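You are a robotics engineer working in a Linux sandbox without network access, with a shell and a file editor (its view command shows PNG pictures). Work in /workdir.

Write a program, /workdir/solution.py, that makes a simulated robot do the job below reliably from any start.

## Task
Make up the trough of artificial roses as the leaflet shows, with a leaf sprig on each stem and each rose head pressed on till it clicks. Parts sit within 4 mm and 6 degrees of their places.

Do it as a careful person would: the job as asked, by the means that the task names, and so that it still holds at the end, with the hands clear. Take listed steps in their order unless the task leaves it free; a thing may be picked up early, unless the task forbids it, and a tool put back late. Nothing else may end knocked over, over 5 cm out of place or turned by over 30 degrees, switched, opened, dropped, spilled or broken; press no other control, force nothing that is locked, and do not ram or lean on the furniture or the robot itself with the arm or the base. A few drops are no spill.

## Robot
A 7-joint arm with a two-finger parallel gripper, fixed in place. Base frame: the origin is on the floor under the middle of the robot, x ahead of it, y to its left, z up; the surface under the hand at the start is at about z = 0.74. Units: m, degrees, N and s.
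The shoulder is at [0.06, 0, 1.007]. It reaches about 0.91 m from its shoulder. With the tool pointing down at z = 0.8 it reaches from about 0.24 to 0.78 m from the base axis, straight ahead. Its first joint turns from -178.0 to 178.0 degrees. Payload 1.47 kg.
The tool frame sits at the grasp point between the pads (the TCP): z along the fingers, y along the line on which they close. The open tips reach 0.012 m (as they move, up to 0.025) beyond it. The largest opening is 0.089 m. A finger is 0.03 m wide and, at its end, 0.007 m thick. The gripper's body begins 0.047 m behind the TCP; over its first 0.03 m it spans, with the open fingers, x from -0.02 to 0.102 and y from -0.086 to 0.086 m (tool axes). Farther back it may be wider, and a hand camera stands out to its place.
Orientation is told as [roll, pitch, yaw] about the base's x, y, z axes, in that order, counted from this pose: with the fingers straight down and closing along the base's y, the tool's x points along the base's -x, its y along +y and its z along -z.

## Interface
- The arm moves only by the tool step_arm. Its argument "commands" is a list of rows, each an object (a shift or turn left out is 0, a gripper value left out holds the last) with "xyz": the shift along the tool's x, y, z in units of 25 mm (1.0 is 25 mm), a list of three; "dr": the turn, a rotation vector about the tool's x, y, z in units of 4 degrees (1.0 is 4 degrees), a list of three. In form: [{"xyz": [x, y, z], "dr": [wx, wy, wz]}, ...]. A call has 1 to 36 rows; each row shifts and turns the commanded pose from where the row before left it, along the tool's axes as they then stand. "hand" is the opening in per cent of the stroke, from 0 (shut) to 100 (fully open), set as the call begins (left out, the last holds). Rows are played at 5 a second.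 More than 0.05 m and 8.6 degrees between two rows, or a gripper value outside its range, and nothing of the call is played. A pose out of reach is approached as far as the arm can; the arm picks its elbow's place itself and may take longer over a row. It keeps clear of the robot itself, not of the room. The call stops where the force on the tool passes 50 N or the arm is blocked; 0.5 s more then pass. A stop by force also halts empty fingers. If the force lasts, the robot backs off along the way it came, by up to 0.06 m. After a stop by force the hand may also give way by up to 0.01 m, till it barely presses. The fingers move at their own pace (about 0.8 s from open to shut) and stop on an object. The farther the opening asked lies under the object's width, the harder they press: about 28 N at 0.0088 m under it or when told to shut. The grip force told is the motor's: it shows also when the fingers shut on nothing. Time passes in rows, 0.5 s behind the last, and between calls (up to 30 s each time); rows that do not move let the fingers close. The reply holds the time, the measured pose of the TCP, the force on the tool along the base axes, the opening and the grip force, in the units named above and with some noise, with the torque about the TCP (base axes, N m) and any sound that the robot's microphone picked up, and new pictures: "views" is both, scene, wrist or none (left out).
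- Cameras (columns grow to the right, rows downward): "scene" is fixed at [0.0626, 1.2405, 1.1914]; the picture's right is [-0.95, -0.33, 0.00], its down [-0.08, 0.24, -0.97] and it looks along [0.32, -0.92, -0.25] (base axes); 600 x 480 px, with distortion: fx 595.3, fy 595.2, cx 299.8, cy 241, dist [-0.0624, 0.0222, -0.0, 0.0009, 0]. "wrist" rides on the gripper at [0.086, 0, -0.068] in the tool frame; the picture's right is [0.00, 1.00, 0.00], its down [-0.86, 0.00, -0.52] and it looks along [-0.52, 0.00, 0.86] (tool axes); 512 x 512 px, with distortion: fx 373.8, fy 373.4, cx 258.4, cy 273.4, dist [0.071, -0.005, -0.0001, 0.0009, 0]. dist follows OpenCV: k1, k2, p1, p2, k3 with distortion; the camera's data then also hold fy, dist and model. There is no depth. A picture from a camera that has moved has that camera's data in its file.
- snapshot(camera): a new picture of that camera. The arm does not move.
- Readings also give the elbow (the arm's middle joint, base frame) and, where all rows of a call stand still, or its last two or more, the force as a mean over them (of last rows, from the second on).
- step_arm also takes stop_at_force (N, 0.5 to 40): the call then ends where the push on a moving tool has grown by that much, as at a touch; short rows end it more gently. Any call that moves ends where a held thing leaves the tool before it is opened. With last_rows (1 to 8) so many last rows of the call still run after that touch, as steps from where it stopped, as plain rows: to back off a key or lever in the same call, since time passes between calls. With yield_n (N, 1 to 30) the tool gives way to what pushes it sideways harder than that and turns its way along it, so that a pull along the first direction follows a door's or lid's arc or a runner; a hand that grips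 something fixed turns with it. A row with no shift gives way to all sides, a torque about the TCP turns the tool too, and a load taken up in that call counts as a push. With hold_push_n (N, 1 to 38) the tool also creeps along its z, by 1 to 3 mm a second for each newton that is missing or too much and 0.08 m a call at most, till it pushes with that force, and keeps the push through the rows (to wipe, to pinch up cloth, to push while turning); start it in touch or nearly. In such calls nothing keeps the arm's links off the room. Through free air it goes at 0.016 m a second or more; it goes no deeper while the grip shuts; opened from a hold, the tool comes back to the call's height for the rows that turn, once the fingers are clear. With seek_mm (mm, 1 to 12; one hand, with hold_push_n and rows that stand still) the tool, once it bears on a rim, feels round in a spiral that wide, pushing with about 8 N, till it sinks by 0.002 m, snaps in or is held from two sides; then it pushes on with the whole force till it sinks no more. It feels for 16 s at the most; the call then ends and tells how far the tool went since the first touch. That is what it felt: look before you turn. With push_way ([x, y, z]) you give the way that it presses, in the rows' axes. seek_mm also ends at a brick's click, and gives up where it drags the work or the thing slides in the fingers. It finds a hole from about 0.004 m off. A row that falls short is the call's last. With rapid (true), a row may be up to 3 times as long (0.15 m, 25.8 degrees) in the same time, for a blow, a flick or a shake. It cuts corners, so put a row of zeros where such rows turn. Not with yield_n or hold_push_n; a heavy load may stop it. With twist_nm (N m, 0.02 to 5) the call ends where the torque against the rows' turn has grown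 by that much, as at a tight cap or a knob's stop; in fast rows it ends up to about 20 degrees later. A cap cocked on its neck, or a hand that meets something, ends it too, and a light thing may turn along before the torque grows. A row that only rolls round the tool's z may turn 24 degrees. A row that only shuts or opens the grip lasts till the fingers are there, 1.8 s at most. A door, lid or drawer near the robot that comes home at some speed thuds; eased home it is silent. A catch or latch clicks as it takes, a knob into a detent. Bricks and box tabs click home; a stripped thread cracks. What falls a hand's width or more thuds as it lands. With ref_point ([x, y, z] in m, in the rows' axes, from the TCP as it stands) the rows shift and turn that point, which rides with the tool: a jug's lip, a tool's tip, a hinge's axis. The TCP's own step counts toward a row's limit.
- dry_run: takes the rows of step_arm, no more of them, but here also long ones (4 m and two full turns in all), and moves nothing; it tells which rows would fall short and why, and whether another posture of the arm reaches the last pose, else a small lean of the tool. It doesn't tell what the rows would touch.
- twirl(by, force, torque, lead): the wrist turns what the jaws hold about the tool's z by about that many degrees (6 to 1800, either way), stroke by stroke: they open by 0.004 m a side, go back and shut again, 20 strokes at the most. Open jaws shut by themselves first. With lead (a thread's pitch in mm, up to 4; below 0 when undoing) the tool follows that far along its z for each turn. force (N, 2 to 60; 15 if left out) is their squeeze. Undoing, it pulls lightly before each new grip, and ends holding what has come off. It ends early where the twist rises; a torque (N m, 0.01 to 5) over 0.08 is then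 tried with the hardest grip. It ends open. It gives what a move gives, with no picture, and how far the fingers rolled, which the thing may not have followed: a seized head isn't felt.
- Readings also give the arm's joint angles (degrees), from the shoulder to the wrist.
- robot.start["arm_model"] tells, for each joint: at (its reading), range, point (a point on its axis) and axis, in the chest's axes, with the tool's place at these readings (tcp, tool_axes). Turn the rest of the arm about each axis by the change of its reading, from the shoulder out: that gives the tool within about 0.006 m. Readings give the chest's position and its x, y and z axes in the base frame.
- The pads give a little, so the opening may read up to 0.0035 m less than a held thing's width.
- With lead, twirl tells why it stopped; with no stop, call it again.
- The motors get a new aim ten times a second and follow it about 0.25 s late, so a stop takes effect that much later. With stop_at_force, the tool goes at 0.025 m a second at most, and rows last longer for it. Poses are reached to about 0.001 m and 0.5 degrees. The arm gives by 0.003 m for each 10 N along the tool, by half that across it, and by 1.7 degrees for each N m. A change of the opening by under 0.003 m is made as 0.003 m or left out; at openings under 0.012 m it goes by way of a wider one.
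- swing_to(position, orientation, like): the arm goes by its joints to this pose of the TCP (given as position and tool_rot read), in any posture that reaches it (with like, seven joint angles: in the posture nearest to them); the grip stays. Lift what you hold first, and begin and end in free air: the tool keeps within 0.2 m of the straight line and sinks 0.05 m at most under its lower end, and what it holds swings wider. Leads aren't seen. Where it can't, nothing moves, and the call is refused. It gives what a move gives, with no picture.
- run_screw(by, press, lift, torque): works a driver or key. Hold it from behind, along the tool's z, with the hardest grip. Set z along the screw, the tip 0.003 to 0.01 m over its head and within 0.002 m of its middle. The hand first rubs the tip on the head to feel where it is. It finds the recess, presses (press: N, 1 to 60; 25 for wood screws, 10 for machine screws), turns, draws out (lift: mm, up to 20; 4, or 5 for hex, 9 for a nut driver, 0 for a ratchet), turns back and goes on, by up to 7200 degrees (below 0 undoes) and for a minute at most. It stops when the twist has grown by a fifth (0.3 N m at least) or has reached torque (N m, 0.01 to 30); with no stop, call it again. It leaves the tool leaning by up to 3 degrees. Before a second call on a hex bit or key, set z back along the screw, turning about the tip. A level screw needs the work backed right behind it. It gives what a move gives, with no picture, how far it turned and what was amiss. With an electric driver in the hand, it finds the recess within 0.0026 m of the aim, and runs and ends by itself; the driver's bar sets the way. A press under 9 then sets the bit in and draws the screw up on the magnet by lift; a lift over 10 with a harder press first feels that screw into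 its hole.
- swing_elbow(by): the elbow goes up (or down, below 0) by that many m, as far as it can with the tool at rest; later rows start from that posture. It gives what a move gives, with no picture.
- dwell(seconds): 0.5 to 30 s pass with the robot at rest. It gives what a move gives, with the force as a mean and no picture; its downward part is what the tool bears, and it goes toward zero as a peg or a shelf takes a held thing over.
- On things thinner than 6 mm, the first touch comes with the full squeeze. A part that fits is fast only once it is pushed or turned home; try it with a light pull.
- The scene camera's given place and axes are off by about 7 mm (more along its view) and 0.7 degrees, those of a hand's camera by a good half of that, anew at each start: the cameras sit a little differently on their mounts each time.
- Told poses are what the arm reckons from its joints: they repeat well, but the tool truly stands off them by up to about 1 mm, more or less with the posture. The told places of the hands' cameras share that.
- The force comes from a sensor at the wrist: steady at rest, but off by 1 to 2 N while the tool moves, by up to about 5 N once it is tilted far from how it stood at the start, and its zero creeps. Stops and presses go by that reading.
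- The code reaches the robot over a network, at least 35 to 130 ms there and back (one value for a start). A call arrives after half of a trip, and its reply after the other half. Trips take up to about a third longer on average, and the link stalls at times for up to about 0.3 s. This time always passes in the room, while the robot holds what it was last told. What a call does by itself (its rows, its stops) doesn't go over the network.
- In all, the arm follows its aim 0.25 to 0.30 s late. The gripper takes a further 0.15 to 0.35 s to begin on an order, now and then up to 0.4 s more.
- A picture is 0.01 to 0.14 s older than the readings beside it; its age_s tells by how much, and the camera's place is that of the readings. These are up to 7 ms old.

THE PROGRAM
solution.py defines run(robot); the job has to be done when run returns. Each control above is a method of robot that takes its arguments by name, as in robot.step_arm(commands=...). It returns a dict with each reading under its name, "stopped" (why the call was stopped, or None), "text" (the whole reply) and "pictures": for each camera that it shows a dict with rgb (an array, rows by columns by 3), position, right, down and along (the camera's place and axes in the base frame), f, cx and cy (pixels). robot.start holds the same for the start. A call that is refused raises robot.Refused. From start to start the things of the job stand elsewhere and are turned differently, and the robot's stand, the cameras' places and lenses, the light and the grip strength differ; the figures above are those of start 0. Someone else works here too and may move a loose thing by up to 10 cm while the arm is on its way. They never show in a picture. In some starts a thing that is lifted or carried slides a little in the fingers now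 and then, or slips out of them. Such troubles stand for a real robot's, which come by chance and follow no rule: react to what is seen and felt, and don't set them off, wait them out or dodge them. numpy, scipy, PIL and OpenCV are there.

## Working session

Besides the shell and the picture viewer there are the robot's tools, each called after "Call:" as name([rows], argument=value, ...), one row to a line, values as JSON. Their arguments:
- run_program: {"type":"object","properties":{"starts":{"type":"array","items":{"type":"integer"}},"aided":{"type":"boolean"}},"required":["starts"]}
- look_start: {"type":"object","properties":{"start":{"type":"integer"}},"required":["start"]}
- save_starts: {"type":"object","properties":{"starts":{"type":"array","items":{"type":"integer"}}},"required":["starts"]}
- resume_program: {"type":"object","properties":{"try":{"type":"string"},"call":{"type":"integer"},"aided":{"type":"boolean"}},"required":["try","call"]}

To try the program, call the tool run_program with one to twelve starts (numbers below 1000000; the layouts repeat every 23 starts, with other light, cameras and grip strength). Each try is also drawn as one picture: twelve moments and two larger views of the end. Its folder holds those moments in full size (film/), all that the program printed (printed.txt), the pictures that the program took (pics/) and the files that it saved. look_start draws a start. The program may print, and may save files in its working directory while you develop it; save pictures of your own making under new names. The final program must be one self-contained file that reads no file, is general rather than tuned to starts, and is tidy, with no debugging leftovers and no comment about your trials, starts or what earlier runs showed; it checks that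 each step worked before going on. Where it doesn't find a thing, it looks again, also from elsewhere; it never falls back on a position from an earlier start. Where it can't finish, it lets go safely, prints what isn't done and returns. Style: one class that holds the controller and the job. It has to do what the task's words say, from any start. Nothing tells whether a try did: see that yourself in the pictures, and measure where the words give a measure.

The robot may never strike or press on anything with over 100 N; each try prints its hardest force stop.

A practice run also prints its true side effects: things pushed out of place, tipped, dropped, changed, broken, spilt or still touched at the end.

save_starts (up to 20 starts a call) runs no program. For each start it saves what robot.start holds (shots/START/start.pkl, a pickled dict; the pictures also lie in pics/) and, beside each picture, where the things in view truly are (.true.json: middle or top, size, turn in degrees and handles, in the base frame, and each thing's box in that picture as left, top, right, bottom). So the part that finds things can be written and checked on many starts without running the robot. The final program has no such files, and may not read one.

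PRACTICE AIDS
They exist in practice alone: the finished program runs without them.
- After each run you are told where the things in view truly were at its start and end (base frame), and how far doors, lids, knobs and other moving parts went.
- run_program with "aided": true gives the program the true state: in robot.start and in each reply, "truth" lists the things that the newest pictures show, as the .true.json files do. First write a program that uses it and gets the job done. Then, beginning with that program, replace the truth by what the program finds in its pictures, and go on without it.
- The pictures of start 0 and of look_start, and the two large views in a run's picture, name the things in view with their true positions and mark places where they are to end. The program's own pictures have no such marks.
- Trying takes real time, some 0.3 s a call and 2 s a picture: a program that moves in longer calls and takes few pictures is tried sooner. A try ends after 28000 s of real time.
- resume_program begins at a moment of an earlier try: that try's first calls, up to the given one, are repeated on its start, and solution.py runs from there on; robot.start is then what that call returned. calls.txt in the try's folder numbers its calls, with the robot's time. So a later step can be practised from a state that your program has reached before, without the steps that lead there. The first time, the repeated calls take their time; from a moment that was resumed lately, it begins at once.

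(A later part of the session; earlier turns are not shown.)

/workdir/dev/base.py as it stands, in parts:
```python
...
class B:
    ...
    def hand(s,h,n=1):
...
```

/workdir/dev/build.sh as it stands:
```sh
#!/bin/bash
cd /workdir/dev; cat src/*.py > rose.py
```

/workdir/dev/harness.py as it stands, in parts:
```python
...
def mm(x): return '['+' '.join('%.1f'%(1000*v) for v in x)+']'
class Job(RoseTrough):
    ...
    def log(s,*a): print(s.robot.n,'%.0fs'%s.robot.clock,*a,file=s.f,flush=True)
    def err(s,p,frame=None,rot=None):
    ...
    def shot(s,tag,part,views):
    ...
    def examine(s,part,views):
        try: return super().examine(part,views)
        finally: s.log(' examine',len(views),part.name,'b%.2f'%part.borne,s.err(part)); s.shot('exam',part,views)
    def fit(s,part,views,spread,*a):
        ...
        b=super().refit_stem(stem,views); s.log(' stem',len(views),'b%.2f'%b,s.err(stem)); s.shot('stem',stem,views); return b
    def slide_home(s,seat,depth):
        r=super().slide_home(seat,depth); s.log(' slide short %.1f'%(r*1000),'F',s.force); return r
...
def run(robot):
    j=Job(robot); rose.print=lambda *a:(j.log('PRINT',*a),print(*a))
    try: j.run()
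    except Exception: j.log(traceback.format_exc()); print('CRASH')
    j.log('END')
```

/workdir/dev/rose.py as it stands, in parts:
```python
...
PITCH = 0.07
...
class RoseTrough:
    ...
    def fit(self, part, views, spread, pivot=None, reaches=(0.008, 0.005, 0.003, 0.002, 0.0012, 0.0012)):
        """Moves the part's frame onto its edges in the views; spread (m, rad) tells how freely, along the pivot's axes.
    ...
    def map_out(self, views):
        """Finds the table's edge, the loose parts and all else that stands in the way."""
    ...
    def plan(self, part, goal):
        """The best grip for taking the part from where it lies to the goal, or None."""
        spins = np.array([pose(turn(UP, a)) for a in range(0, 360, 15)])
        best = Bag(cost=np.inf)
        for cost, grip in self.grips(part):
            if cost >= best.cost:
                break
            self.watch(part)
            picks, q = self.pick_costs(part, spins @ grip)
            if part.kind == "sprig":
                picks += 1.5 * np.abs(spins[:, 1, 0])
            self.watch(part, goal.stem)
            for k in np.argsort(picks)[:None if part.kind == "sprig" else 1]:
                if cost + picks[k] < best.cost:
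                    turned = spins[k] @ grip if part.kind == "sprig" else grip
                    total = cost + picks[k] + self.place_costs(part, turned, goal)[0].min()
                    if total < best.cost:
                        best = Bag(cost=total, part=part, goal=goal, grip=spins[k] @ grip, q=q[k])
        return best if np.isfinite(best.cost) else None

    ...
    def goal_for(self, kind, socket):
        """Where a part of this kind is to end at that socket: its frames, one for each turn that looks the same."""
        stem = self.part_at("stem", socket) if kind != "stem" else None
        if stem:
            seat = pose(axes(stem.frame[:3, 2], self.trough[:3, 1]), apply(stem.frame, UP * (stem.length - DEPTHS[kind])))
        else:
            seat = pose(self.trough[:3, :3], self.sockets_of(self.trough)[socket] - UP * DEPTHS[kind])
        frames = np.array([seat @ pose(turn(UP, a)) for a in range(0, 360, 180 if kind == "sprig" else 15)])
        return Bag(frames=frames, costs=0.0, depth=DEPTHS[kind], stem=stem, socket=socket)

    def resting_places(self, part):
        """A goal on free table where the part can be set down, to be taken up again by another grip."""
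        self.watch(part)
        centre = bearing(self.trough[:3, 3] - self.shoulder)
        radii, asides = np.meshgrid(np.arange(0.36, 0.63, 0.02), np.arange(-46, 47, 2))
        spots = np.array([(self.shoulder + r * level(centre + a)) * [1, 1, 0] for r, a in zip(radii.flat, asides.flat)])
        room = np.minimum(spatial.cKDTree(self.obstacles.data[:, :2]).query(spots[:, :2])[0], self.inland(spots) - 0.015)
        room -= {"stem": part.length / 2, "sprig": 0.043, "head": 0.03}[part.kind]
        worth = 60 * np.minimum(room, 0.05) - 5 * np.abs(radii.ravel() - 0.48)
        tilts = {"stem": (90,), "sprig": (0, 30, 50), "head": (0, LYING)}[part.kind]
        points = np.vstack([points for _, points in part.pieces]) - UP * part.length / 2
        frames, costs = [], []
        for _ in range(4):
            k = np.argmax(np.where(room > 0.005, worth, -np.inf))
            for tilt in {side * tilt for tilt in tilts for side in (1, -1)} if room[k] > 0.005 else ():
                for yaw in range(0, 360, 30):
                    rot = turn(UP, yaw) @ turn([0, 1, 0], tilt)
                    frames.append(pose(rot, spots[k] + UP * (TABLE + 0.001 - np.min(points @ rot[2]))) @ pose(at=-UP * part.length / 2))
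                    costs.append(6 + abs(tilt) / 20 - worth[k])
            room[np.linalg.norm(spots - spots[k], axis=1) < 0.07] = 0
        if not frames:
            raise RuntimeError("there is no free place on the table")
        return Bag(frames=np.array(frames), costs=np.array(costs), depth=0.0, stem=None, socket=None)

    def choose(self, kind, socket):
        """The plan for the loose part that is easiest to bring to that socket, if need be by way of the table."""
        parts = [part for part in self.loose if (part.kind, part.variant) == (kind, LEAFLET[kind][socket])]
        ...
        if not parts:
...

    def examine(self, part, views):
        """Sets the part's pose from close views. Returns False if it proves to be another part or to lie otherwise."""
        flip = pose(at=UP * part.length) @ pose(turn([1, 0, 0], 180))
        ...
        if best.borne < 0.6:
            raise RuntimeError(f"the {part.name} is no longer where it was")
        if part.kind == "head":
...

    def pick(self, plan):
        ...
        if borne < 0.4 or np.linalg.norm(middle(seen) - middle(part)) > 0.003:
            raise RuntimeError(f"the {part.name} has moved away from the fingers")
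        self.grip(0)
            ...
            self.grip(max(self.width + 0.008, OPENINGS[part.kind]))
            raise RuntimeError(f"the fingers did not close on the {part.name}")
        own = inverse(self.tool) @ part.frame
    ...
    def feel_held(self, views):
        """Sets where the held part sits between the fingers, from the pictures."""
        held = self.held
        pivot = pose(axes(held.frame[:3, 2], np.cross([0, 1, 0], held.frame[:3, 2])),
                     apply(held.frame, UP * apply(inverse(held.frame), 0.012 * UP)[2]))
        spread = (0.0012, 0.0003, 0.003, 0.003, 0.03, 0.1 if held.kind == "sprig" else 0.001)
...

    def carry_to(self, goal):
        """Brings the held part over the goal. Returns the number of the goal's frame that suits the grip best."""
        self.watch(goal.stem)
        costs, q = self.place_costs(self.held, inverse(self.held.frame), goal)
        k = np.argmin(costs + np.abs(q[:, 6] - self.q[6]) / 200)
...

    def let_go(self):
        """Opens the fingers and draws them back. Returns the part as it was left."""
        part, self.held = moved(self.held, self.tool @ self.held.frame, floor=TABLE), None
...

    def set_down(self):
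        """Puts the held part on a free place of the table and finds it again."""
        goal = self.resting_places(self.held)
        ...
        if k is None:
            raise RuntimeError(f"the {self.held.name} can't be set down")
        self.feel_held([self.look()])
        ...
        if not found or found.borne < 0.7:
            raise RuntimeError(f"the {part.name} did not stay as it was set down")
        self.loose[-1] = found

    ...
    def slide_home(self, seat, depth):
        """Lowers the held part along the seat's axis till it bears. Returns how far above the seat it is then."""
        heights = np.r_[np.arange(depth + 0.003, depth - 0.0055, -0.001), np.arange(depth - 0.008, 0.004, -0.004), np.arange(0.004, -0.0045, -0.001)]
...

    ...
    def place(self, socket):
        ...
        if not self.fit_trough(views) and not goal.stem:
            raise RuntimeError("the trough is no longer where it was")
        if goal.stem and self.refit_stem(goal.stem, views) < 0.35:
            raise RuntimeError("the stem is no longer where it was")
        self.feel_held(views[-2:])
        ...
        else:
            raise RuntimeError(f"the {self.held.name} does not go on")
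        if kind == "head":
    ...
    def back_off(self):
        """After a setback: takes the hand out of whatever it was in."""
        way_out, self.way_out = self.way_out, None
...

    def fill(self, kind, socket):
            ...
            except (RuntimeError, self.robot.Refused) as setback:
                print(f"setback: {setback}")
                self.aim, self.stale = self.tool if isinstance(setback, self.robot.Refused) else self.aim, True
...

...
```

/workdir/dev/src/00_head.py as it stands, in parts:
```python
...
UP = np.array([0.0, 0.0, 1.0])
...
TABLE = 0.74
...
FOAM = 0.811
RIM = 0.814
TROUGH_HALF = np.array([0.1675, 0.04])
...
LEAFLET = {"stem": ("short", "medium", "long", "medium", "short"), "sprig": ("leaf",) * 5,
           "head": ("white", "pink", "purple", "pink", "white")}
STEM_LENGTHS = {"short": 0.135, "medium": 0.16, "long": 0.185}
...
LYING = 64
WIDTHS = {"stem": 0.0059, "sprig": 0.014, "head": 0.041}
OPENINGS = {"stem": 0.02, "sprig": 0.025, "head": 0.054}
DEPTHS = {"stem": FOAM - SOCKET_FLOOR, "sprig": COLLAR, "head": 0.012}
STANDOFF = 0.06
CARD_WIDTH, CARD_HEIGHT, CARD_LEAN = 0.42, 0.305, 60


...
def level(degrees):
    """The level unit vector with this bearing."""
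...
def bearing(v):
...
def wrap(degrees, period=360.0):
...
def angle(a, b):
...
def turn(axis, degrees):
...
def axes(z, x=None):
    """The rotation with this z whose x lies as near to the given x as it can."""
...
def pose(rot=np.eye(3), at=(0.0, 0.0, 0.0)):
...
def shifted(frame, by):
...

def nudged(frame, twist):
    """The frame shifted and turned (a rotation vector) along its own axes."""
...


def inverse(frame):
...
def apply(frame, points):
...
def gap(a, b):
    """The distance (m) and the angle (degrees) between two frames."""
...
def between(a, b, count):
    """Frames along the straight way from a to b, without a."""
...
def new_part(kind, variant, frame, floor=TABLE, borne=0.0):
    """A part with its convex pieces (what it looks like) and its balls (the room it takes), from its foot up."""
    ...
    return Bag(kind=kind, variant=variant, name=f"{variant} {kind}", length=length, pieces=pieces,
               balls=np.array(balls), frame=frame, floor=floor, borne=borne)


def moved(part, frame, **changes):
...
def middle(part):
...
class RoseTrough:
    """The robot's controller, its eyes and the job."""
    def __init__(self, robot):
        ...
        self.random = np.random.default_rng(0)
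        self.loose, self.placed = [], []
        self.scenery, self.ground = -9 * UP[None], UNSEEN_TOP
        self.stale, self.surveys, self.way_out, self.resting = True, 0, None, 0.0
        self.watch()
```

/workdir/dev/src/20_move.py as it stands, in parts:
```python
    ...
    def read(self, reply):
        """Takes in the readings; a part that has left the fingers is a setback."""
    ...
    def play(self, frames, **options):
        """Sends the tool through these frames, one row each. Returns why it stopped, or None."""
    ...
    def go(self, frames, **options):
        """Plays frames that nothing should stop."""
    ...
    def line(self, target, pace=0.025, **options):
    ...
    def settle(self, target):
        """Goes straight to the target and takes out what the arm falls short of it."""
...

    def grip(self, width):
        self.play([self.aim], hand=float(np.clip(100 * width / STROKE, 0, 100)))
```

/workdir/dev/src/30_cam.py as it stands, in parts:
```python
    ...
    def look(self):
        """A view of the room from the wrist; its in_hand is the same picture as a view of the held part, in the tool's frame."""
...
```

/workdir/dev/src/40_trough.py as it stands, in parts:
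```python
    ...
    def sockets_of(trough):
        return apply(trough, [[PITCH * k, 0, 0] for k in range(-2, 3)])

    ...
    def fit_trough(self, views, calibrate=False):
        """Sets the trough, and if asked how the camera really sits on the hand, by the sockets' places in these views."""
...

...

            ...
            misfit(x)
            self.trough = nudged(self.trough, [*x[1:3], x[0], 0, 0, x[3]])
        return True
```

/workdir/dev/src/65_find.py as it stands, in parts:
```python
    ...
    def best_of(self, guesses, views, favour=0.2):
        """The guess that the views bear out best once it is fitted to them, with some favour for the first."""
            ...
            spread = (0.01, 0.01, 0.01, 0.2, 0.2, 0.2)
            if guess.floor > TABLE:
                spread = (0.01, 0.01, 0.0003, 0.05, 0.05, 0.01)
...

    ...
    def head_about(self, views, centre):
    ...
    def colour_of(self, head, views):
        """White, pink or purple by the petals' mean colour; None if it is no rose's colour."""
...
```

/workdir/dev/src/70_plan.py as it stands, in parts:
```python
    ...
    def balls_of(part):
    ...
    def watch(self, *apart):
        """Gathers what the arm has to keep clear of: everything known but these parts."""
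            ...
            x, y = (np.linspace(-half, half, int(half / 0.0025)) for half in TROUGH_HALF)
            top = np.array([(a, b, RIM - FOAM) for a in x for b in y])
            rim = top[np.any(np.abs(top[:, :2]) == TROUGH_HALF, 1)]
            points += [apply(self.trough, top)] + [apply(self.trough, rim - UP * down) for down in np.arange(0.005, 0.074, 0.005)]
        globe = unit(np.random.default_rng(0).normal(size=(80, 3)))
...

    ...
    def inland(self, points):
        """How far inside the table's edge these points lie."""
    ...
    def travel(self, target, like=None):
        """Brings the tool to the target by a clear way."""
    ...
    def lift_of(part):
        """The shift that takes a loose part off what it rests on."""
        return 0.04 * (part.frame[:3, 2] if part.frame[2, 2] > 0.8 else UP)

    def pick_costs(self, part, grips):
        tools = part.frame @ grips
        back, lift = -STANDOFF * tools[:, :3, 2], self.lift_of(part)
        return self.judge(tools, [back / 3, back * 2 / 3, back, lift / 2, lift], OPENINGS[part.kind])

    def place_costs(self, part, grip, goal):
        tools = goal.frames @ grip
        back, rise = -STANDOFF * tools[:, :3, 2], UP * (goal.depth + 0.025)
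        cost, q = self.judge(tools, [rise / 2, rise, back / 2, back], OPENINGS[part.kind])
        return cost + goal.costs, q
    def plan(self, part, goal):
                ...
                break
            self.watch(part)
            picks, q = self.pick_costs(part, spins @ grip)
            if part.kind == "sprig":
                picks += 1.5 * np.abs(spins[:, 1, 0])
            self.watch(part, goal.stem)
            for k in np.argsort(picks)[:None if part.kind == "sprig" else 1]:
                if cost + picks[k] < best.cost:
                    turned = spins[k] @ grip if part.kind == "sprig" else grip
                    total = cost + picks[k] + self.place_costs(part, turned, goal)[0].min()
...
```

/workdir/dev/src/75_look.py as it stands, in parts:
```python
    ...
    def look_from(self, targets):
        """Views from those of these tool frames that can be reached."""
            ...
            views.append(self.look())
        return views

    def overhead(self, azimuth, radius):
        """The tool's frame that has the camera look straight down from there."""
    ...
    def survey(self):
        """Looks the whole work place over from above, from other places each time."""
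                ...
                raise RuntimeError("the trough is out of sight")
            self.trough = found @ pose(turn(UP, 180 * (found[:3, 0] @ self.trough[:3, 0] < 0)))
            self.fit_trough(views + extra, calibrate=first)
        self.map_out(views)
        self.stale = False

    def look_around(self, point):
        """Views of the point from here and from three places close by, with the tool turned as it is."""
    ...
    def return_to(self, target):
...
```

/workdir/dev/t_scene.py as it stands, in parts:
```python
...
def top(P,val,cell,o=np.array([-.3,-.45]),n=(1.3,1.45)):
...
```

View /workdir/dev/a.png

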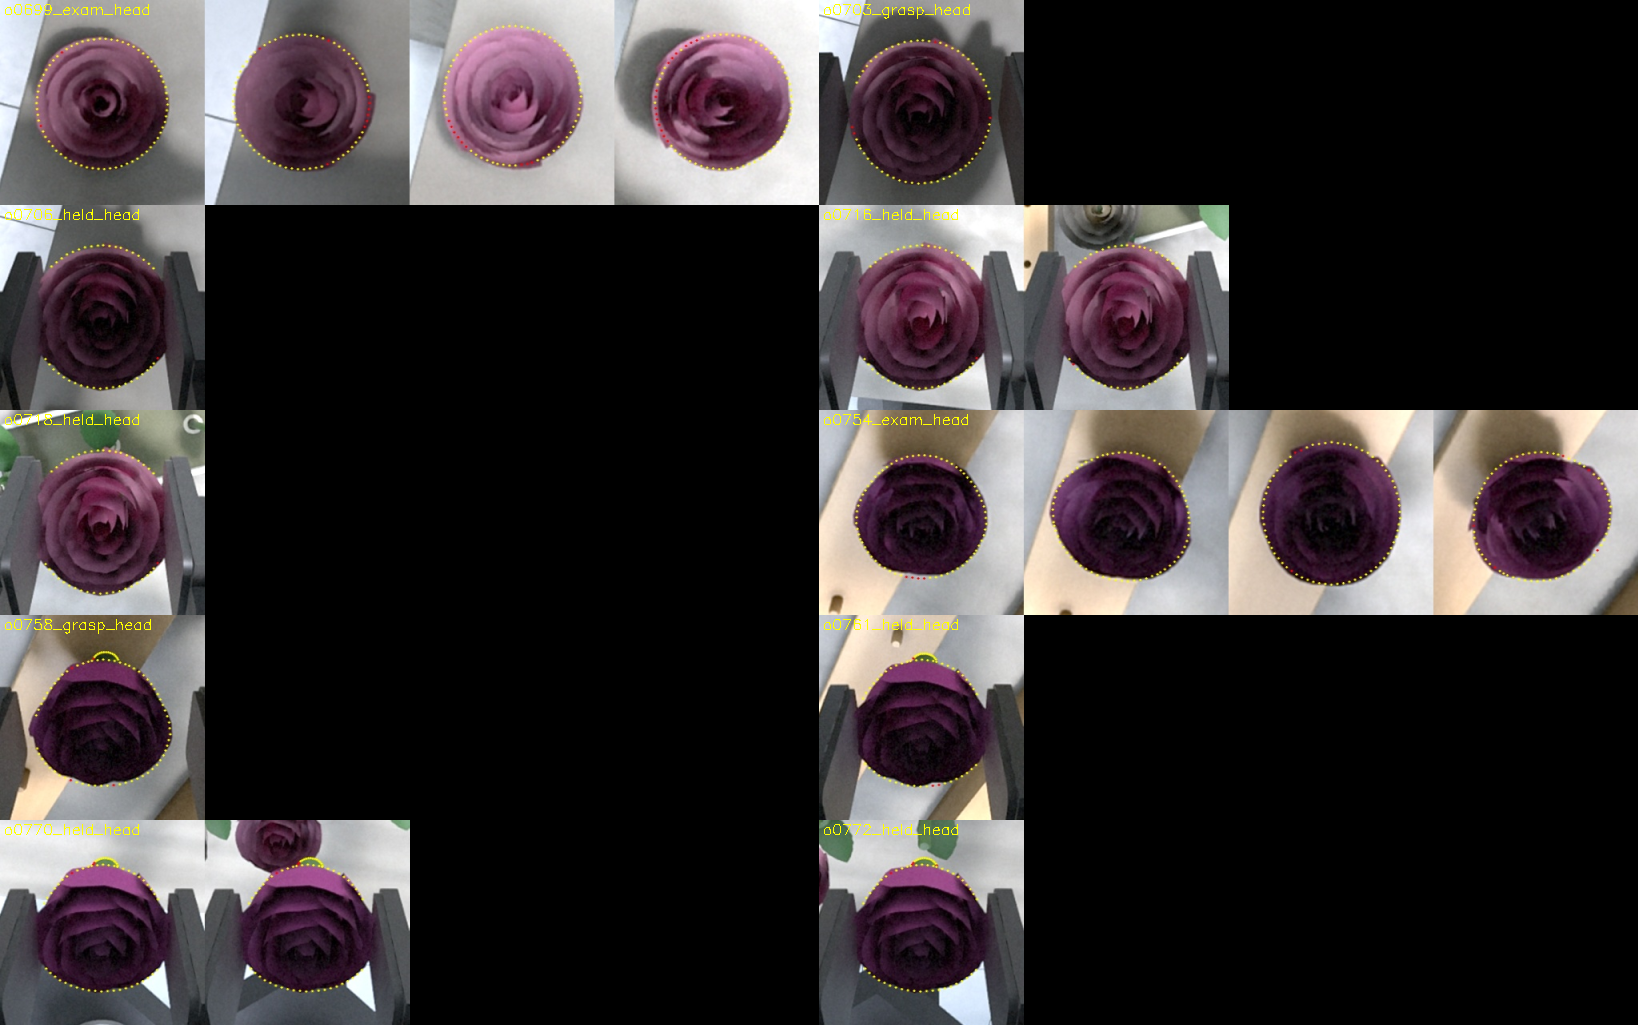

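```bash
cd /workdir/dev && cp -r src src_v1 && cat > src/80_job.py <<'EOF'

    # ---------------------------------------------------------------- taking a part

    def choose(self, kind, socket):
        """The plan for the loose part that is easiest to bring to that socket, if need be by way of the table."""
        variant = LEAFLET[kind][socket]
        wanted = sum(other == variant and not self.part_at(kind, k) for k, other in enumerate(LEAFLET[kind]))
        parts = [part for part in self.loose if (part.kind, part.variant) == (kind, variant)]
        parts = sorted(parts, key=lambda part: -part.borne)[:wanted]
        if not parts:
            raise RuntimeError(f"no {variant} {kind} is in sight")
        plans = [plan for plan in (self.plan(part, self.goal_for(kind, socket)) for part in parts) if plan]
        if min([plan.cost for plan in plans] + [np.inf]) > 10:
            plans += [plan for plan in (self.plan(part, self.resting_places(part)) for part in parts) if plan]
        if not plans:
            raise RuntimeError(f"the {variant} {kind} can't be gripped where it lies")
        return min(plans, key=lambda plan: plan.cost)

    def examine(self, part, views):
        """Sets the part's pose from close views. Returns False if it proves to be another part or to lie otherwise."""
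        flip = pose(at=UP * part.length) @ pose(turn([1, 0, 0], 180))
        guesses = [moved(part, part.frame)]
        if part.kind == "stem" and part.socket is None:
            guesses += [new_part("stem", variant, part.frame, part.floor) for variant in STEM_LENGTHS if variant != part.variant]
        if part.kind != "head" and part.floor == TABLE:
            guesses += [moved(guess, guess.frame @ flip) for guess in guesses]
        best = self.best_of(guesses, views, 0.03)
        if best.borne < (0.6 if part.socket is None else 0.4):
            raise RuntimeError(f"the {part.name} is no longer where it was")
        if part.kind == "head" and part.socket is None:
            best = new_part("head", self.colour_of(best, views) or part.variant, best.frame, borne=best.borne)
        same = best.name == part.name and gap(best.frame, part.frame)[1] < 15
        vars(part).update(vars(best))
        return same

    def reach_for(self, plan):
        """Brings the open hand before the plan's part and looks closely. Returns whether the plan still stands."""
        part = plan.part
        self.watch()
        self.grip(OPENINGS[part.kind])
        self.travel(drawn_back(part.frame @ plan.grip), plan.q)
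        same = self.examine(part, self.look_around(apply(part.frame @ plan.grip, 0.02 * UP)))
        return same and np.isfinite(self.pick_costs(part, plan.grip[None])[0][0])

    def take(self, plan):
        """Goes in and shuts the fingers on the plan's part."""
        part, target = plan.part, plan.part.frame @ plan.grip
        self.watch()
        self.return_to(drawn_back(target))
        self.way_out = self.aim
        self.line(drawn_back(target, 0.012), 0.005, stop_at_force=6)
        self.line(target, 0.002, stop_at_force=5)
        seen = moved(part, part.frame)
        borne = self.fit(seen, [self.look()], (0.002, 0.002, 0.001, 0.01, 0.01, 0.05))
        if borne < 0.4 or np.linalg.norm(middle(seen) - middle(part)) > 0.004:
            raise RuntimeError(f"the {part.name} has moved away from the fingers")
        self.grip(0)
        if abs(self.width - WIDTHS[part.kind]) > 0.002 + 0.06 * WIDTHS[part.kind]:
            raise RuntimeError(f"the fingers did not close on the {part.name}")
        own = inverse(self.tool) @ part.frame
        height = inverse(own)[2, 3]
        squared = axes(own[:3, 2] * [1, 0, 1], own[:3, 0] if part.kind == "sprig" else np.cross(own[:3, 2], [0, 1, 0]))
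        frame = pose(squared, apply(own, height * UP) * [1, 0, 1] - squared[:, 2] * height)
        self.held = moved(part, frame, floor=-1.0, gripped=frame, first_seen=None)
        self.loose, self.placed = ([other for other in parts if other is not part] for parts in (self.loose, self.placed))
        self.feel_held([self.look()])

    def feel_held(self, views):
        """Sets where the held part sits between the fingers, from the pictures.

        No head's petals match the model closely, so for a head only the change since the grip counts.
        """
        held = self.held
        start = held.gripped if held.kind == "head" else held.frame
        pivot = pose(axes(start[:3, 2], np.cross([0, 1, 0], start[:3, 2])), apply(start, UP * apply(inverse(start), 0.012 * UP)[2]))
        spread = (0.0012, 0.0003, 0.003, 0.003, 0.03, 0.1 if held.kind == "sprig" else 0.001)
        guesses = [moved(held, shifted(start, by * start[:3, 2])) for by in (0, -0.006, 0.006)]
        for guess in guesses:
            guess.borne = self.fit(guess, [view.in_hand for view in views], spread, pivot, (0.004, 0.003, 0.002, 0.0012, 0.0012))
        guesses[0].evidence += 3
        best = max(guesses, key=lambda guess: guess.evidence)
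        if best.borne > 0.35:
            if held.first_seen is None:
                held.first_seen = best.frame
            held.frame = best.frame @ inverse(held.first_seen) @ start if held.kind == "head" else best.frame
            held.borne = best.borne

    def fetch(self, kind, socket):
        """Picks up a part for that socket; one that lies awkwardly is first set down another way."""
        plan = self.choose(kind, socket)
        if self.reach_for(plan):
            self.take(plan)
            self.line(shifted(self.aim, self.lift_of(plan.part)), 0.006)
            self.way_out = None
            self.feel_held([self.look()])
            if plan.goal.socket is None:
                self.set_down()

    # ---------------------------------------------------------------- putting a part somewhere

    def part_at(self, kind, socket):
        return next((part for part in self.placed if (part.kind, part.socket) == (kind, socket)), None)

    def goal_for(self, kind, socket):
        """Where a part of this kind is to end at that socket: its frames, one for each turn that looks the same."""
        stem = self.part_at("stem", socket) if kind != "stem" else None
        if stem:
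            seat = pose(axes(stem.frame[:3, 2], self.trough[:3, 1]), apply(stem.frame, UP * (stem.length - DEPTHS[kind])))
        else:
            seat = pose(self.trough[:3, :3], self.sockets_of(self.trough)[socket] - UP * DEPTHS[kind])
        frames = np.array([seat @ pose(turn(UP, a)) for a in range(0, 360, 180 if kind == "sprig" else 15)])
        return Bag(frames=frames, costs=0.0, rise=DEPTHS[kind] + HOVER, stem=stem, socket=socket)

    def resting_places(self, part):
        """A goal on free table where the part can be set down, to be taken up again by another grip."""
        self.watch(part)
        centre = bearing(self.trough[:3, 3] - self.shoulder)
        radii, asides = np.meshgrid(np.arange(0.36, 0.63, 0.02), np.arange(-46, 47, 2))
        spots = np.array([(self.shoulder + r * level(centre + a)) * [1, 1, 0] for r, a in zip(radii.flat, asides.flat)])
        room = np.minimum(spatial.cKDTree(self.obstacles.data[:, :2]).query(spots[:, :2])[0], self.inland(spots) - 0.015)
        room -= {"stem": part.length / 2, "sprig": 0.043, "head": 0.03}[part.kind]
        worth = 60 * np.minimum(room, 0.05) - 5 * np.abs(radii.ravel() - 0.48)
        tilts = {"stem": (90,), "sprig": (0, 30, 50), "head": (0, LYING)}[part.kind]
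        points = np.vstack([points for _, points in part.pieces]) - UP * part.length / 2
        frames, costs = [], []
        for _ in range(4):
            k = np.argmax(np.where(room > 0.005, worth, -np.inf))
            for tilt in {side * tilt for tilt in tilts for side in (1, -1)} if room[k] > 0.005 else ():
                for yaw in range(0, 360, 30):
                    rot = turn(UP, yaw) @ turn([0, 1, 0], tilt)
                    frames.append(pose(rot, spots[k] + UP * (TABLE + 0.001 - np.min(points @ rot[2]))) @ pose(at=-UP * part.length / 2))
                    costs.append(6 + abs(tilt) / 20 - worth[k])
            room[np.linalg.norm(spots - spots[k], axis=1) < 0.07] = 0
        if not frames:
            raise RuntimeError("there is no free place on the table")
        return Bag(frames=np.array(frames), costs=np.array(costs), rise=HOVER, stem=None, socket=None)

    def carry_to(self, goal):
        """Brings the held part over the goal. Returns the number of the goal's frame that suits the grip, or None."""
        costs, q = self.place_costs(self.held, inverse(self.held.frame), goal)
        k = np.argmin(costs + np.abs(q[:, 6] - self.q[6]) / 200)
        if np.isinf(costs[k]):
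            return None
        self.watch()
        self.travel(shifted(goal.frames[k], UP * goal.rise) @ inverse(self.held.frame), q[k])
        return k

    def let_go(self):
        """Opens the fingers and draws them back. Returns the part as it was left."""
        part, self.held = moved(self.held, self.tool @ self.held.frame, floor=TABLE), None
        self.way_out = drawn_back(self.aim)
        self.grip(OPENINGS[part.kind])
        self.line(self.way_out, 0.01)
        self.way_out = None
        return part

    def set_down(self):
        """Puts the held part on a free place of the table and finds it again."""
        goal = self.resting_places(self.held)
        k = self.carry_to(goal)
        if k is None:
            raise RuntimeError(f"the {self.held.name} can't be set down")
        self.feel_held([self.look()])
        self.play(between(self.aim, goal.frames[k] @ inverse(self.held.frame), 14), stop_at_force=3)
        part = self.let_go()
        self.loose.append(part)
        self.watch()
        views = self.look_around(middle(part))
        found = self.head_about(views, middle(part)) if part.kind == "head" else self.best_of([part], views)
        if not found or found.borne < 0.7:
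            raise RuntimeError(f"the {part.name} did not stay as it was set down")
        self.loose[-1] = found

    def refit_stem(self, stem, views):
        """Sets how the stem leans in its socket. Returns how well the views bear it out."""
        socket = self.sockets_of(self.trough)[stem.socket]
        stem.frame = pose(stem.frame[:3, :3], socket - stem.frame[:3, 2] * DEPTHS["stem"])
        spread = (0.0005, 0.0005, 0.0003, 0.015, 0.015, 0.001)
        return self.fit(stem, views, spread, pose(at=socket), (0.005, 0.003, 0.002, 0.0012, 0.0012))

    def held_from(self, seat):
        """Where the held part's foot is, in the seat's frame."""
        return apply(inverse(seat) @ self.tool, self.held.frame[:3, 3])

    def slide_down(self, seat, depth):
        """Lowers the held part along the seat's axis till it bears. Returns how far above the seat it is then."""
        sinks = np.r_[np.arange(0.001, 0.0095, 0.001), np.arange(0.012, depth, 0.004), depth + np.arange(0, 0.0085, 0.001)]
        self.play([shifted(self.aim, -sink * seat[:3, 2]) for sink in sinks], stop_at_force=3)
        return self.held_from(seat)[2]

    def thread(self, seat):
        """Slides the held part into or onto its seat, feeling round for the hole where it meets a rim."""
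        depth = DEPTHS[self.held.kind]
        over = lambda height, aside=0.0: shifted(seat, aside + seat[:3, 2] * (depth + height)) @ inverse(self.held.frame)
        self.watch()
        self.return_to(over(HOVER))
        self.way_out = self.aim
        sideways = self.aim[:3, 1]
        steps = sorted(((x, y) for x in range(-3, 4) for y in range(-2, 3)), key=lambda step: np.hypot(step[0], 1.4 * step[1]))
        for x, y in steps[:21]:
            self.feel_held([self.look()])
            self.settle(over(0.004, 0.002 * (x * np.cross(sideways, seat[:3, 2]) + y * sideways)))
            short = self.slide_down(seat, depth)
            if short < 0.007:
                return
            self.line(shifted(self.aim, seat[:3, 2] * (depth + 0.008 - short)), 0.006)
        raise RuntimeError(f"the {self.held.name} does not go on")

    def press(self, seat):
        """Pushes the held head on, keeping it over the stem as the arm gives. Returns whether it clicked."""
        self.clicked, before, touch = False, self.force, self.held_from(seat)
        for _ in range(20):
            off = self.held_from(seat) - touch
            if self.clicked or (self.force - before) @ seat[:3, 2] > 26 or off[2] < -0.012:
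                break
            self.play([shifted(self.aim, seat[:3, :3] @ [-0.6 * off[0], -0.6 * off[1], -0.0013])])
        return self.clicked

    def drive_home(self, socket, seat):
        """Presses a head on, sets the part straight over its socket, lets go and looks how it sits."""
        kind = self.held.kind
        if kind == "head" and socket not in self.fastened and self.press(seat):
            self.fastened.add(socket)
        self.feel_held([self.look()])
        foot = apply(self.tool, self.held.frame[:3, 3]) + 0.0003 * UP
        if kind == "head":
            foot[:2] = self.sockets_of(self.trough)[socket, :2]
        straight = pose(axes(seat[:3, 2] if kind == "sprig" else UP, seat[:3, 0]), foot) @ inverse(self.held.frame)
        self.play(between(self.aim, straight, int(gap(self.aim, straight)[1] / 3) + 2))
        part = self.let_go()
        part.socket, part.floor = socket, FOAM
        self.placed.append(part)
        self.watch()
        if not self.confirm(part, self.look_around(apply(part.frame, UP * max(part.length - 0.03, 0.01)))):
            self.placed.pop()
            raise RuntimeError(f"the {part.name} is not to be seen at its place")

    def place(self, socket):
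        """Fits the held part at that socket, or sets it down if this grip does not allow that."""
        kind = self.held.kind
        goal = self.goal_for(kind, socket)
        k = self.carry_to(goal)
        if k is None:
            self.set_down()
            return
        views = self.look_around(apply(goal.frames[k], UP * DEPTHS[kind]))
        if not self.fit_trough(views) and not goal.stem:
            raise RuntimeError("the trough is no longer where it was")
        if goal.stem and self.refit_stem(goal.stem, views) < 0.35:
            raise RuntimeError("the stem is no longer where it was")
        self.feel_held(views[-2:])
        seat = self.goal_for(kind, socket).frames[k]
        self.thread(seat)
        self.drive_home(socket, seat)

    # ---------------------------------------------------------------- checking and mending

    def confirm(self, part, views):
        """Sets a placed part's pose from the views, if they show it."""
        seen = moved(part, part.frame)
        seen.borne = self.fit(seen, views, (0.003, 0.003, 0.005, 0.03, 0.03, 0.15))
        if seen.borne > 0.4:
            part.frame, part.borne = seen.frame, seen.borne
        return seen.borne > 0.4

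    def done(self, kind, socket):
        """Whether a part of this kind sits at that socket as the leaflet shows."""
        part = self.part_at(kind, socket)
        if part is None:
            return False
        seat = self.goal_for(kind, socket).frames[0]
        if kind == "head":
            return socket in self.fastened and angle(part.frame[:3, 2], UP) < 8
        turned = abs(wrap(bearing(part.frame[:3, 0]) - bearing(seat[:3, 0]), 180)) if kind == "sprig" else 0.0
        return abs(part.frame[2, 3] - seat[2, 3]) < 0.0045 and turned < 3.5

    def find_seated(self, views, kind, socket):
        """Counts a part as placed that has dropped into this place of the trough."""
        seat = self.goal_for(kind, socket).frames[0]
        part = self.best_of([new_part(kind, LEAFLET[kind][socket], seat @ pose(turn(UP, a)), FOAM)
                             for a in range(0, 180, 15 if kind == "sprig" else 180)], views, 0)
        if part.borne > 0.75 and gap(part.frame, seat)[0] < 0.008:
            part.socket = socket
            self.placed.append(part)

    def mend(self, part):
        """Takes hold of a placed part once more and brings it home."""
        goal = self.goal_for(part.kind, part.socket)
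        goal.rise = 0.0
        plan = self.plan(part, goal)
        if plan is None:
            raise RuntimeError(f"the {part.name} can't be gripped where it sits")
        if self.reach_for(plan) and not self.done(part.kind, part.socket):
            self.take(plan)
            seat = min(goal.frames, key=lambda frame: gap(frame, self.tool @ self.held.frame)[1])
            self.play([shifted(self.aim, -0.001 * k * seat[:3, 2]) for k in range(1, int(1000 * self.held_from(seat)[2]) + 3)], stop_at_force=3)
            self.drive_home(part.socket, seat)

    def review(self):
        """Looks the trough over from above, and leaves the hand clear of it."""
        self.watch()
        places = self.sockets_of(self.trough)[[0, 2, 4]] - self.shoulder
        views = self.look_from([self.overhead(bearing(place), np.hypot(*place[:2]) + out)
                                for out, way in ((0.05, 1), (-0.08, -1)) for place in places[::way]])
        for part in self.placed:
            if part.kind != "stem":
                self.confirm(part, views)

    # ---------------------------------------------------------------- the job

    def back_off(self):
        """After a setback: takes the hand out of whatever it was in."""
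        way_out, self.way_out = self.way_out, None
        if way_out is not None:
            if not self.held:
                self.grip(max(self.width + 0.006, self.opening))
            self.play(between(self.aim, way_out, int(gap(self.aim, way_out)[0] / 0.008) + 2))

    def attempt(self, step, *arguments):
        """Takes a step of the job. Returns False after a setback, which calls for a new survey."""
        try:
            self.back_off()
            step(*arguments)
            return True
        except self.robot.Refused as refusal:
            print(f"a move was refused: {refusal}")
            self.aim = self.tool
        except (RuntimeError, ValueError) as setback:
            print(f"setback: {setback}")
        self.stale = True
        return False

    def advance(self, kind, socket):
        """Does whatever comes next for this place of the trough."""
        if self.stale:
            views = self.survey()
            if not self.held and not self.part_at(kind, socket):
                self.find_seated(views, kind, socket)
            self.map_out(views)
            self.stale = False
        elif self.held:
            self.place(socket)
        elif self.part_at(kind, socket):
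            self.mend(self.part_at(kind, socket))
        else:
            self.fetch(kind, socket)

    def put_away(self):
        """Lowers the held part till it bears on something, and lets go."""
        drop = apply(self.tool, self.balls_of(self.held)[:, :3])[:, 2].min() - TABLE
        self.play(between(self.aim, shifted(self.aim, -UP * drop), int(abs(drop) / 0.005) + 1), stop_at_force=3)
        self.let_go()
        self.stale = True

    def fill(self, kind, socket):
        """Gets a part of this kind to sit at that socket; gives up after several setbacks, with an empty hand."""
        setbacks = 0
        for _ in range(30):
            if self.done(kind, socket) or setbacks > 6:
                break
            setbacks += not self.attempt(self.advance, kind, socket)
        for step in (self.set_down, self.put_away):
            if self.held:
                self.attempt(step)

    def run(self):
        steps = [(kind, socket) for kind in LEAFLET for socket in (0, 4, 1, 3, 2)]
        self.attempt(self.line, shifted(self.aim, UP * max(0.0, 1.12 - self.aim[2, 3])))
        for _ in range(2):
            for kind, socket in steps:
                if kind == "stem" or self.part_at("stem" if kind == "sprig" else "sprig", socket):
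                    self.fill(kind, socket)
            if self.trough is not None and not self.attempt(self.review):
                self.attempt(self.review)
            if all(self.done(*step) for step in steps):
                print("the trough is made up")
                return
        for kind, socket in steps:
            if not self.done(kind, socket):
                print(f"not done: the {LEAFLET[kind][socket]} {kind} at socket {socket + 1}")


def run(robot):
    RoseTrough(robot).run()
EOF
python - <<'EOF'
import re
def sub(f,a,b,n=1):
    s=open('src/'+f).read(); assert s.count(a)>=1,(f,a); open('src/'+f,'w').write(s.replace(a,b))
sub('00_head.py','STANDOFF = 0.06\n','STANDOFF = 0.06\nHOVER = 0.022\n')
sub('00_head.py','def nudged(','def drawn_back(tool, by=STANDOFF):\n    return shifted(tool, -by * tool[:3, 2])\n\n\ndef nudged(')
sub('00_head.py','frame=frame, floor=floor, borne=borne)','frame=frame, floor=floor, borne=borne, socket=None)')
sub('00_head.py','self.loose, self.placed = [], []','self.loose, self.placed, self.fastened = [], [], set()')
sub('00_head.py','self.stale, self.surveys, self.way_out, self.resting = True, 0, None, 0.0','self.stale, self.surveys, self.way_out, self.opening = True, 0, None, self.width')
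sub('20_move.py','''    def grip(self, width):
''','''    def grip(self, width):
        self.opening = width or self.opening
''')
sub('40_trough.py','''            self.trough = nudged(self.trough, [*x[1:3], x[0], 0, 0, x[3]])
        return True''','''            self.move_trough(nudged(self.trough, [*x[1:3], x[0], 0, 0, x[3]]))
        return True

    def move_trough(self, frame):
        for part in self.placed:
            part.frame = frame @ inverse(self.trough) @ part.frame
        self.trough = frame''')
sub('65_find.py','if guess.floor > TABLE:','if guess.kind == "stem" and guess.floor > TABLE:')
sub('70_plan.py','''            top = np.array([(a, b, RIM - FOAM) for a in x for b in y])
            rim = top[np.any(np.abs(top[:, :2]) == TROUGH_HALF, 1)]
            points += [apply(self.trough, top)] + [apply(self.trough, rim - UP * down) for down in np.arange(0.005, 0.074, 0.005)]''',
'''            foam = np.array([(a, b, 0) for a in x for b in y])
            walls = foam[np.any(np.abs(foam[:, :2]) > TROUGH_HALF - 0.006, 1)]
            points += [apply(self.trough, foam)] + [apply(self.trough, walls + UP * (z - FOAM)) for z in np.arange(RIM, TABLE, -0.005)]''')
sub('70_plan.py','''        """The shift that takes a loose part off what it rests on."""
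        return 0.04 * (part.frame[:3, 2] if part.frame[2, 2] > 0.8 else UP)
''','''        """The shift that takes a loose part off what it rests on."""
        return (part.frame[:3, 2] if part.frame[2, 2] > 0.8 else UP) * (0.04 if part.socket is None else 0.0)
''')
sub('70_plan.py','''        tools = part.frame @ grips
''','''        self.watch(part, self.part_at("stem", part.socket))
        tools = part.frame @ grips
''')
sub('70_plan.py','''        tools = goal.frames @ grip
        back, rise = -STANDOFF * tools[:, :3, 2], UP * (goal.depth + 0.025)
''','''        self.watch(part, goal.stem)
        tools = goal.frames @ grip
        back, rise = -STANDOFF * tools[:, :3, 2], UP * goal.rise
''')
sub('70_plan.py','''            self.watch(part)
            picks''','''            picks''')
sub('70_plan.py','''            self.watch(part, goal.stem)
            for k in''','''            for k in''')
sub('75_look.py','''            self.trough = found @ pose(turn(UP, 180 * (found[:3, 0] @ self.trough[:3, 0] < 0)))
''','''            self.move_trough(found @ pose(turn(UP, 180 * (found[:3, 0] @ self.trough[:3, 0] < 0))))
''')
sub('75_look.py','''        self.map_out(views)
        self.stale = False
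''','''        return views
''')
EOF
grep -n "watch(" src/70_plan.py; python - <<'EOF'
import sys,time,pickle
sys.path.insert(0,'/workdir/dev')
import subprocess; subprocess.run('/workdir/dev/build.sh')
EOF
cat t_plan.py | head -30; cat data.py
```

```text
23:    def watch(self, *apart):
164:        self.watch(part, self.part_at("stem", part.socket))
170:        self.watch(part, goal.stem)
from t_scene import *
def mapped(s):
    f=f'/tmp/m{s}.pkl'
    if not os.path.exists(f):
        j,V,T,C,_=cached(s); j.surfaces=lambda v:C; j.map_out(V); del j.surfaces
        pickle.dump({k:v for k,v in vars(j).items() if k!='robot'},open(f,'wb'))
    j=RoseTrough.__new__(RoseTrough); vars(j).update(pickle.load(open(f,'rb'))); return j
if __name__=='__main__':
  for s in map(int,sys.argv[1:]):
    j=mapped(s); t=time.time(); out=[]
    for kind,vs in(('stem','short medium long medium short'),('sprig','leaf '*5),('head','white pink purple pink white')):
        for k in(0,4,1,3,2):
            g=j.goal_for(kind,k); C=[p for p in j.loose if p.kind==kind and p.variant==vs.split()[k]]
            P=[x for x in(j.plan(p,g) for p in C) if x]
            if P: b=min(P,key=lambda x:x.cost); p=b.part; out.append('%.0f@%.0f'%(b.cost,angle(b.grip[:3,2],-UP)) if b.cost>3 else '.')
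            else: p=C[0]; out.append('NONE(%s %s t%.0f)'%(p.name,middle(p).round(2),angle(p.frame[:3,2],UP)))
            j.loose=[x for x in j.loose if x is not p]; p.frame=g.frames[0]; p.socket=k; j.placed.append(p)
        out.append('|')
    print(s,round(time.time()-t),*out)
import pickle,glob,numpy as np,cv2,importlib,sys
from types import SimpleNamespace as Bag
import rose
from rose import *
from montage import mont
def survey(s):
    f=glob.glob(f'/workdir/runs/0[01][089]_start{s}/survey.pkl')[0]
    d=pickle.load(open(f,'rb'))
    j=RoseTrough(Bag(start=d['start']))
    V=[Bag(**v) for v in d['views']]
    T=getattr(V[-1],'truth',d['truth'])
    return j,V,T
def save(ims,cols,name='a',rgb=True):
    ims=[np.clip(i,0,255).astype(np.uint8) for i in ims]
    ims=[np.dstack([i]*3) if i.ndim==2 else i for i in ims]
    cv2.imwrite(f'/workdir/dev/{name}.png',mont(ims,cols)[:,:,::-1])
def overlay(j,v,part,zoom=None,size=300,half=None,reach=.0012):
    c=j.pixels(v,middle(part)); sc=v.lens[0,0]/np.linalg.norm(middle(part)-v.frame[:3,3])
    half=half or {'stem':.07,'sprig':.05,'head':.035}[part.kind]; z=size/(2*half*sc)
    M=np.array([[z,0,size/2-z*c[0]],[0,z,size/2-z*c[1]]])
    im=cv2.warpAffine(v.colour,M,(size,size),flags=cv2.INTER_CUBIC); im=(255*np.clip(im/max(60,np.percentile(im,99)),0,1)**.7).astype(np.uint8)
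    e=j.edges(v,part,reach)
    if e:
        for p,w,o in zip(j.pixels(v,e.points),e.worth,e.offset):
            q=(M@[*p,1]*16).astype(int); cv2.circle(im,tuple(map(int,q)),14,(255,255,0) if w>.5 and abs(o)<1+.0007*e.scale else (255,0,0),-1,cv2.LINE_AA,4)
    return im
def ready(s):
    j,V,T=survey(s); j.set_balance(V)
    for v in V: j.develop(v)
    j.trough=j.find_trough(V); j.calibrate(V); return j,V,T
```

```bash
cd /workdir/dev && cat > ed.py <<'EOF'
def sub(f,a,b):
    import glob
    f=glob.glob('/workdir/dev/src/'+f+'*')[0] if not f.endswith('.py') else '/workdir/dev/'+f
    s=open(f).read(); assert s.count(a)==1,(f,a,s.count(a)); open(f,'w').write(s.replace(a,b))
EOF
python - <<'EOF'
from ed import sub
sub('70','''        self.watch(part, goal.stem)
        tools = goal.frames''','''        tools = goal.frames''')
sub('70','''            for k in np.argsort(picks)''','''            self.watch(part, goal.stem)
            for k in np.argsort(picks)''')
sub('80','''        costs, q = self.place_costs(self.held''','''        self.watch(goal.stem)
        costs, q = self.place_costs(self.held''')
sub('80','floor=-1.0, gripped','floor=-1.0, socket=None, gripped')
sub('80','''        if part is None:
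            return False
        seat = self.goal_for(kind, socket).frames[0]
        if kind == "head":
            return socket in self.fastened and angle(part.frame[:3, 2], UP) < 8
''','''        if part is None or kind == "head":
            return part is not None and socket in self.fastened
        seat = self.goal_for(kind, socket).frames[0]
''')
s=open('harness.py').read()
a=s.index("    def slide_home"); b=s.index("def run(robot)")
s=s[:a]+'''    def slide_down(s,seat,depth):
        r=super().slide_down(seat,depth); s.log(' slide short %.1f'%(r*1000),'F',s.force); return r
    def press(s,seat):
        s.trace=[]; r=super().press(seat); s.log(' press',r,mm(s.held_from(seat)),'F',s.force,' '.join(s.trace)); s.trace=None; return r
    def play(s,*a,**k):
        r=super().play(*a,**k)
        if getattr(s,'trace',None) is not None: s.trace.append('%.1f/%.0f'%(s.tool[2,3]*1000%100,s.force[2]))
        return r
    def confirm(s,part,views):
        r=super().confirm(part,views); s.shot('check',part,views)
        s.log('CHECK',r,part.name,part.socket,'b%.2f'%part.borne,'off',mm(apply(inverse(s.trough),middle(part))-[PITCH*(part.socket-2),0,s.goal_for(part.kind,part.socket).frames[0][2,3]+middle(part)[2]-part.frame[2,3]-s.trough[2,3]]),s.err(part),'yawoff %.1f'%wrap(bearing(part.frame[:3,0])-bearing(s.trough[:3,1]),180) if part.kind=='sprig' else ''); return r
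    def mend(s,part):
        s.log('MEND',part.name,part.socket); super().mend(part)
    def set_down(s):
        s.log('SETDOWN',s.held.name); super().set_down()
    def review(s):
        s.log('REVIEW'); super().review()
def tb():
    t=traceback.format_exc()
    return '' if t.startswith('NoneType') else ' @'+'<'.join(f.name for f in traceback.extract_tb(__import__('sys').exc_info()[2])[::-1][:6])
'''+s[b:].replace("j.log('PRINT',*a)","j.log('PRINT',*a,tb())")
s=s.replace("' examine',len(views),part.name,'b%.2f'%part.borne,s.err(part))","' examine',len(views),part.name,'b%.2f'%part.borne,s.err(part))")
open('harness.py','w').write(s)
EOF
./build.sh; python -c "import harness"; cat > sm.sh <<'EOF'
#!/bin/bash
# summary of the logs of run number $1
for d in /workdir/runs/$1_start*; do echo "== $(basename $d) $(tail -1 $d/log.txt | cut -c1-30) tries>1: $(grep -c 'slide short [0-9][0-9]\|slide short [7-9]\.' $d/log.txt)"; grep -E 'PRINT|MEND|SETDOWN|press False|CHECK False|Traceback|Error' $d/log.txt | grep -v 'made up' | cut -c1-${2:-150} | head -${3:-8}; done
EOF
chmod +x sm.sh
```

```text
(no output)
```

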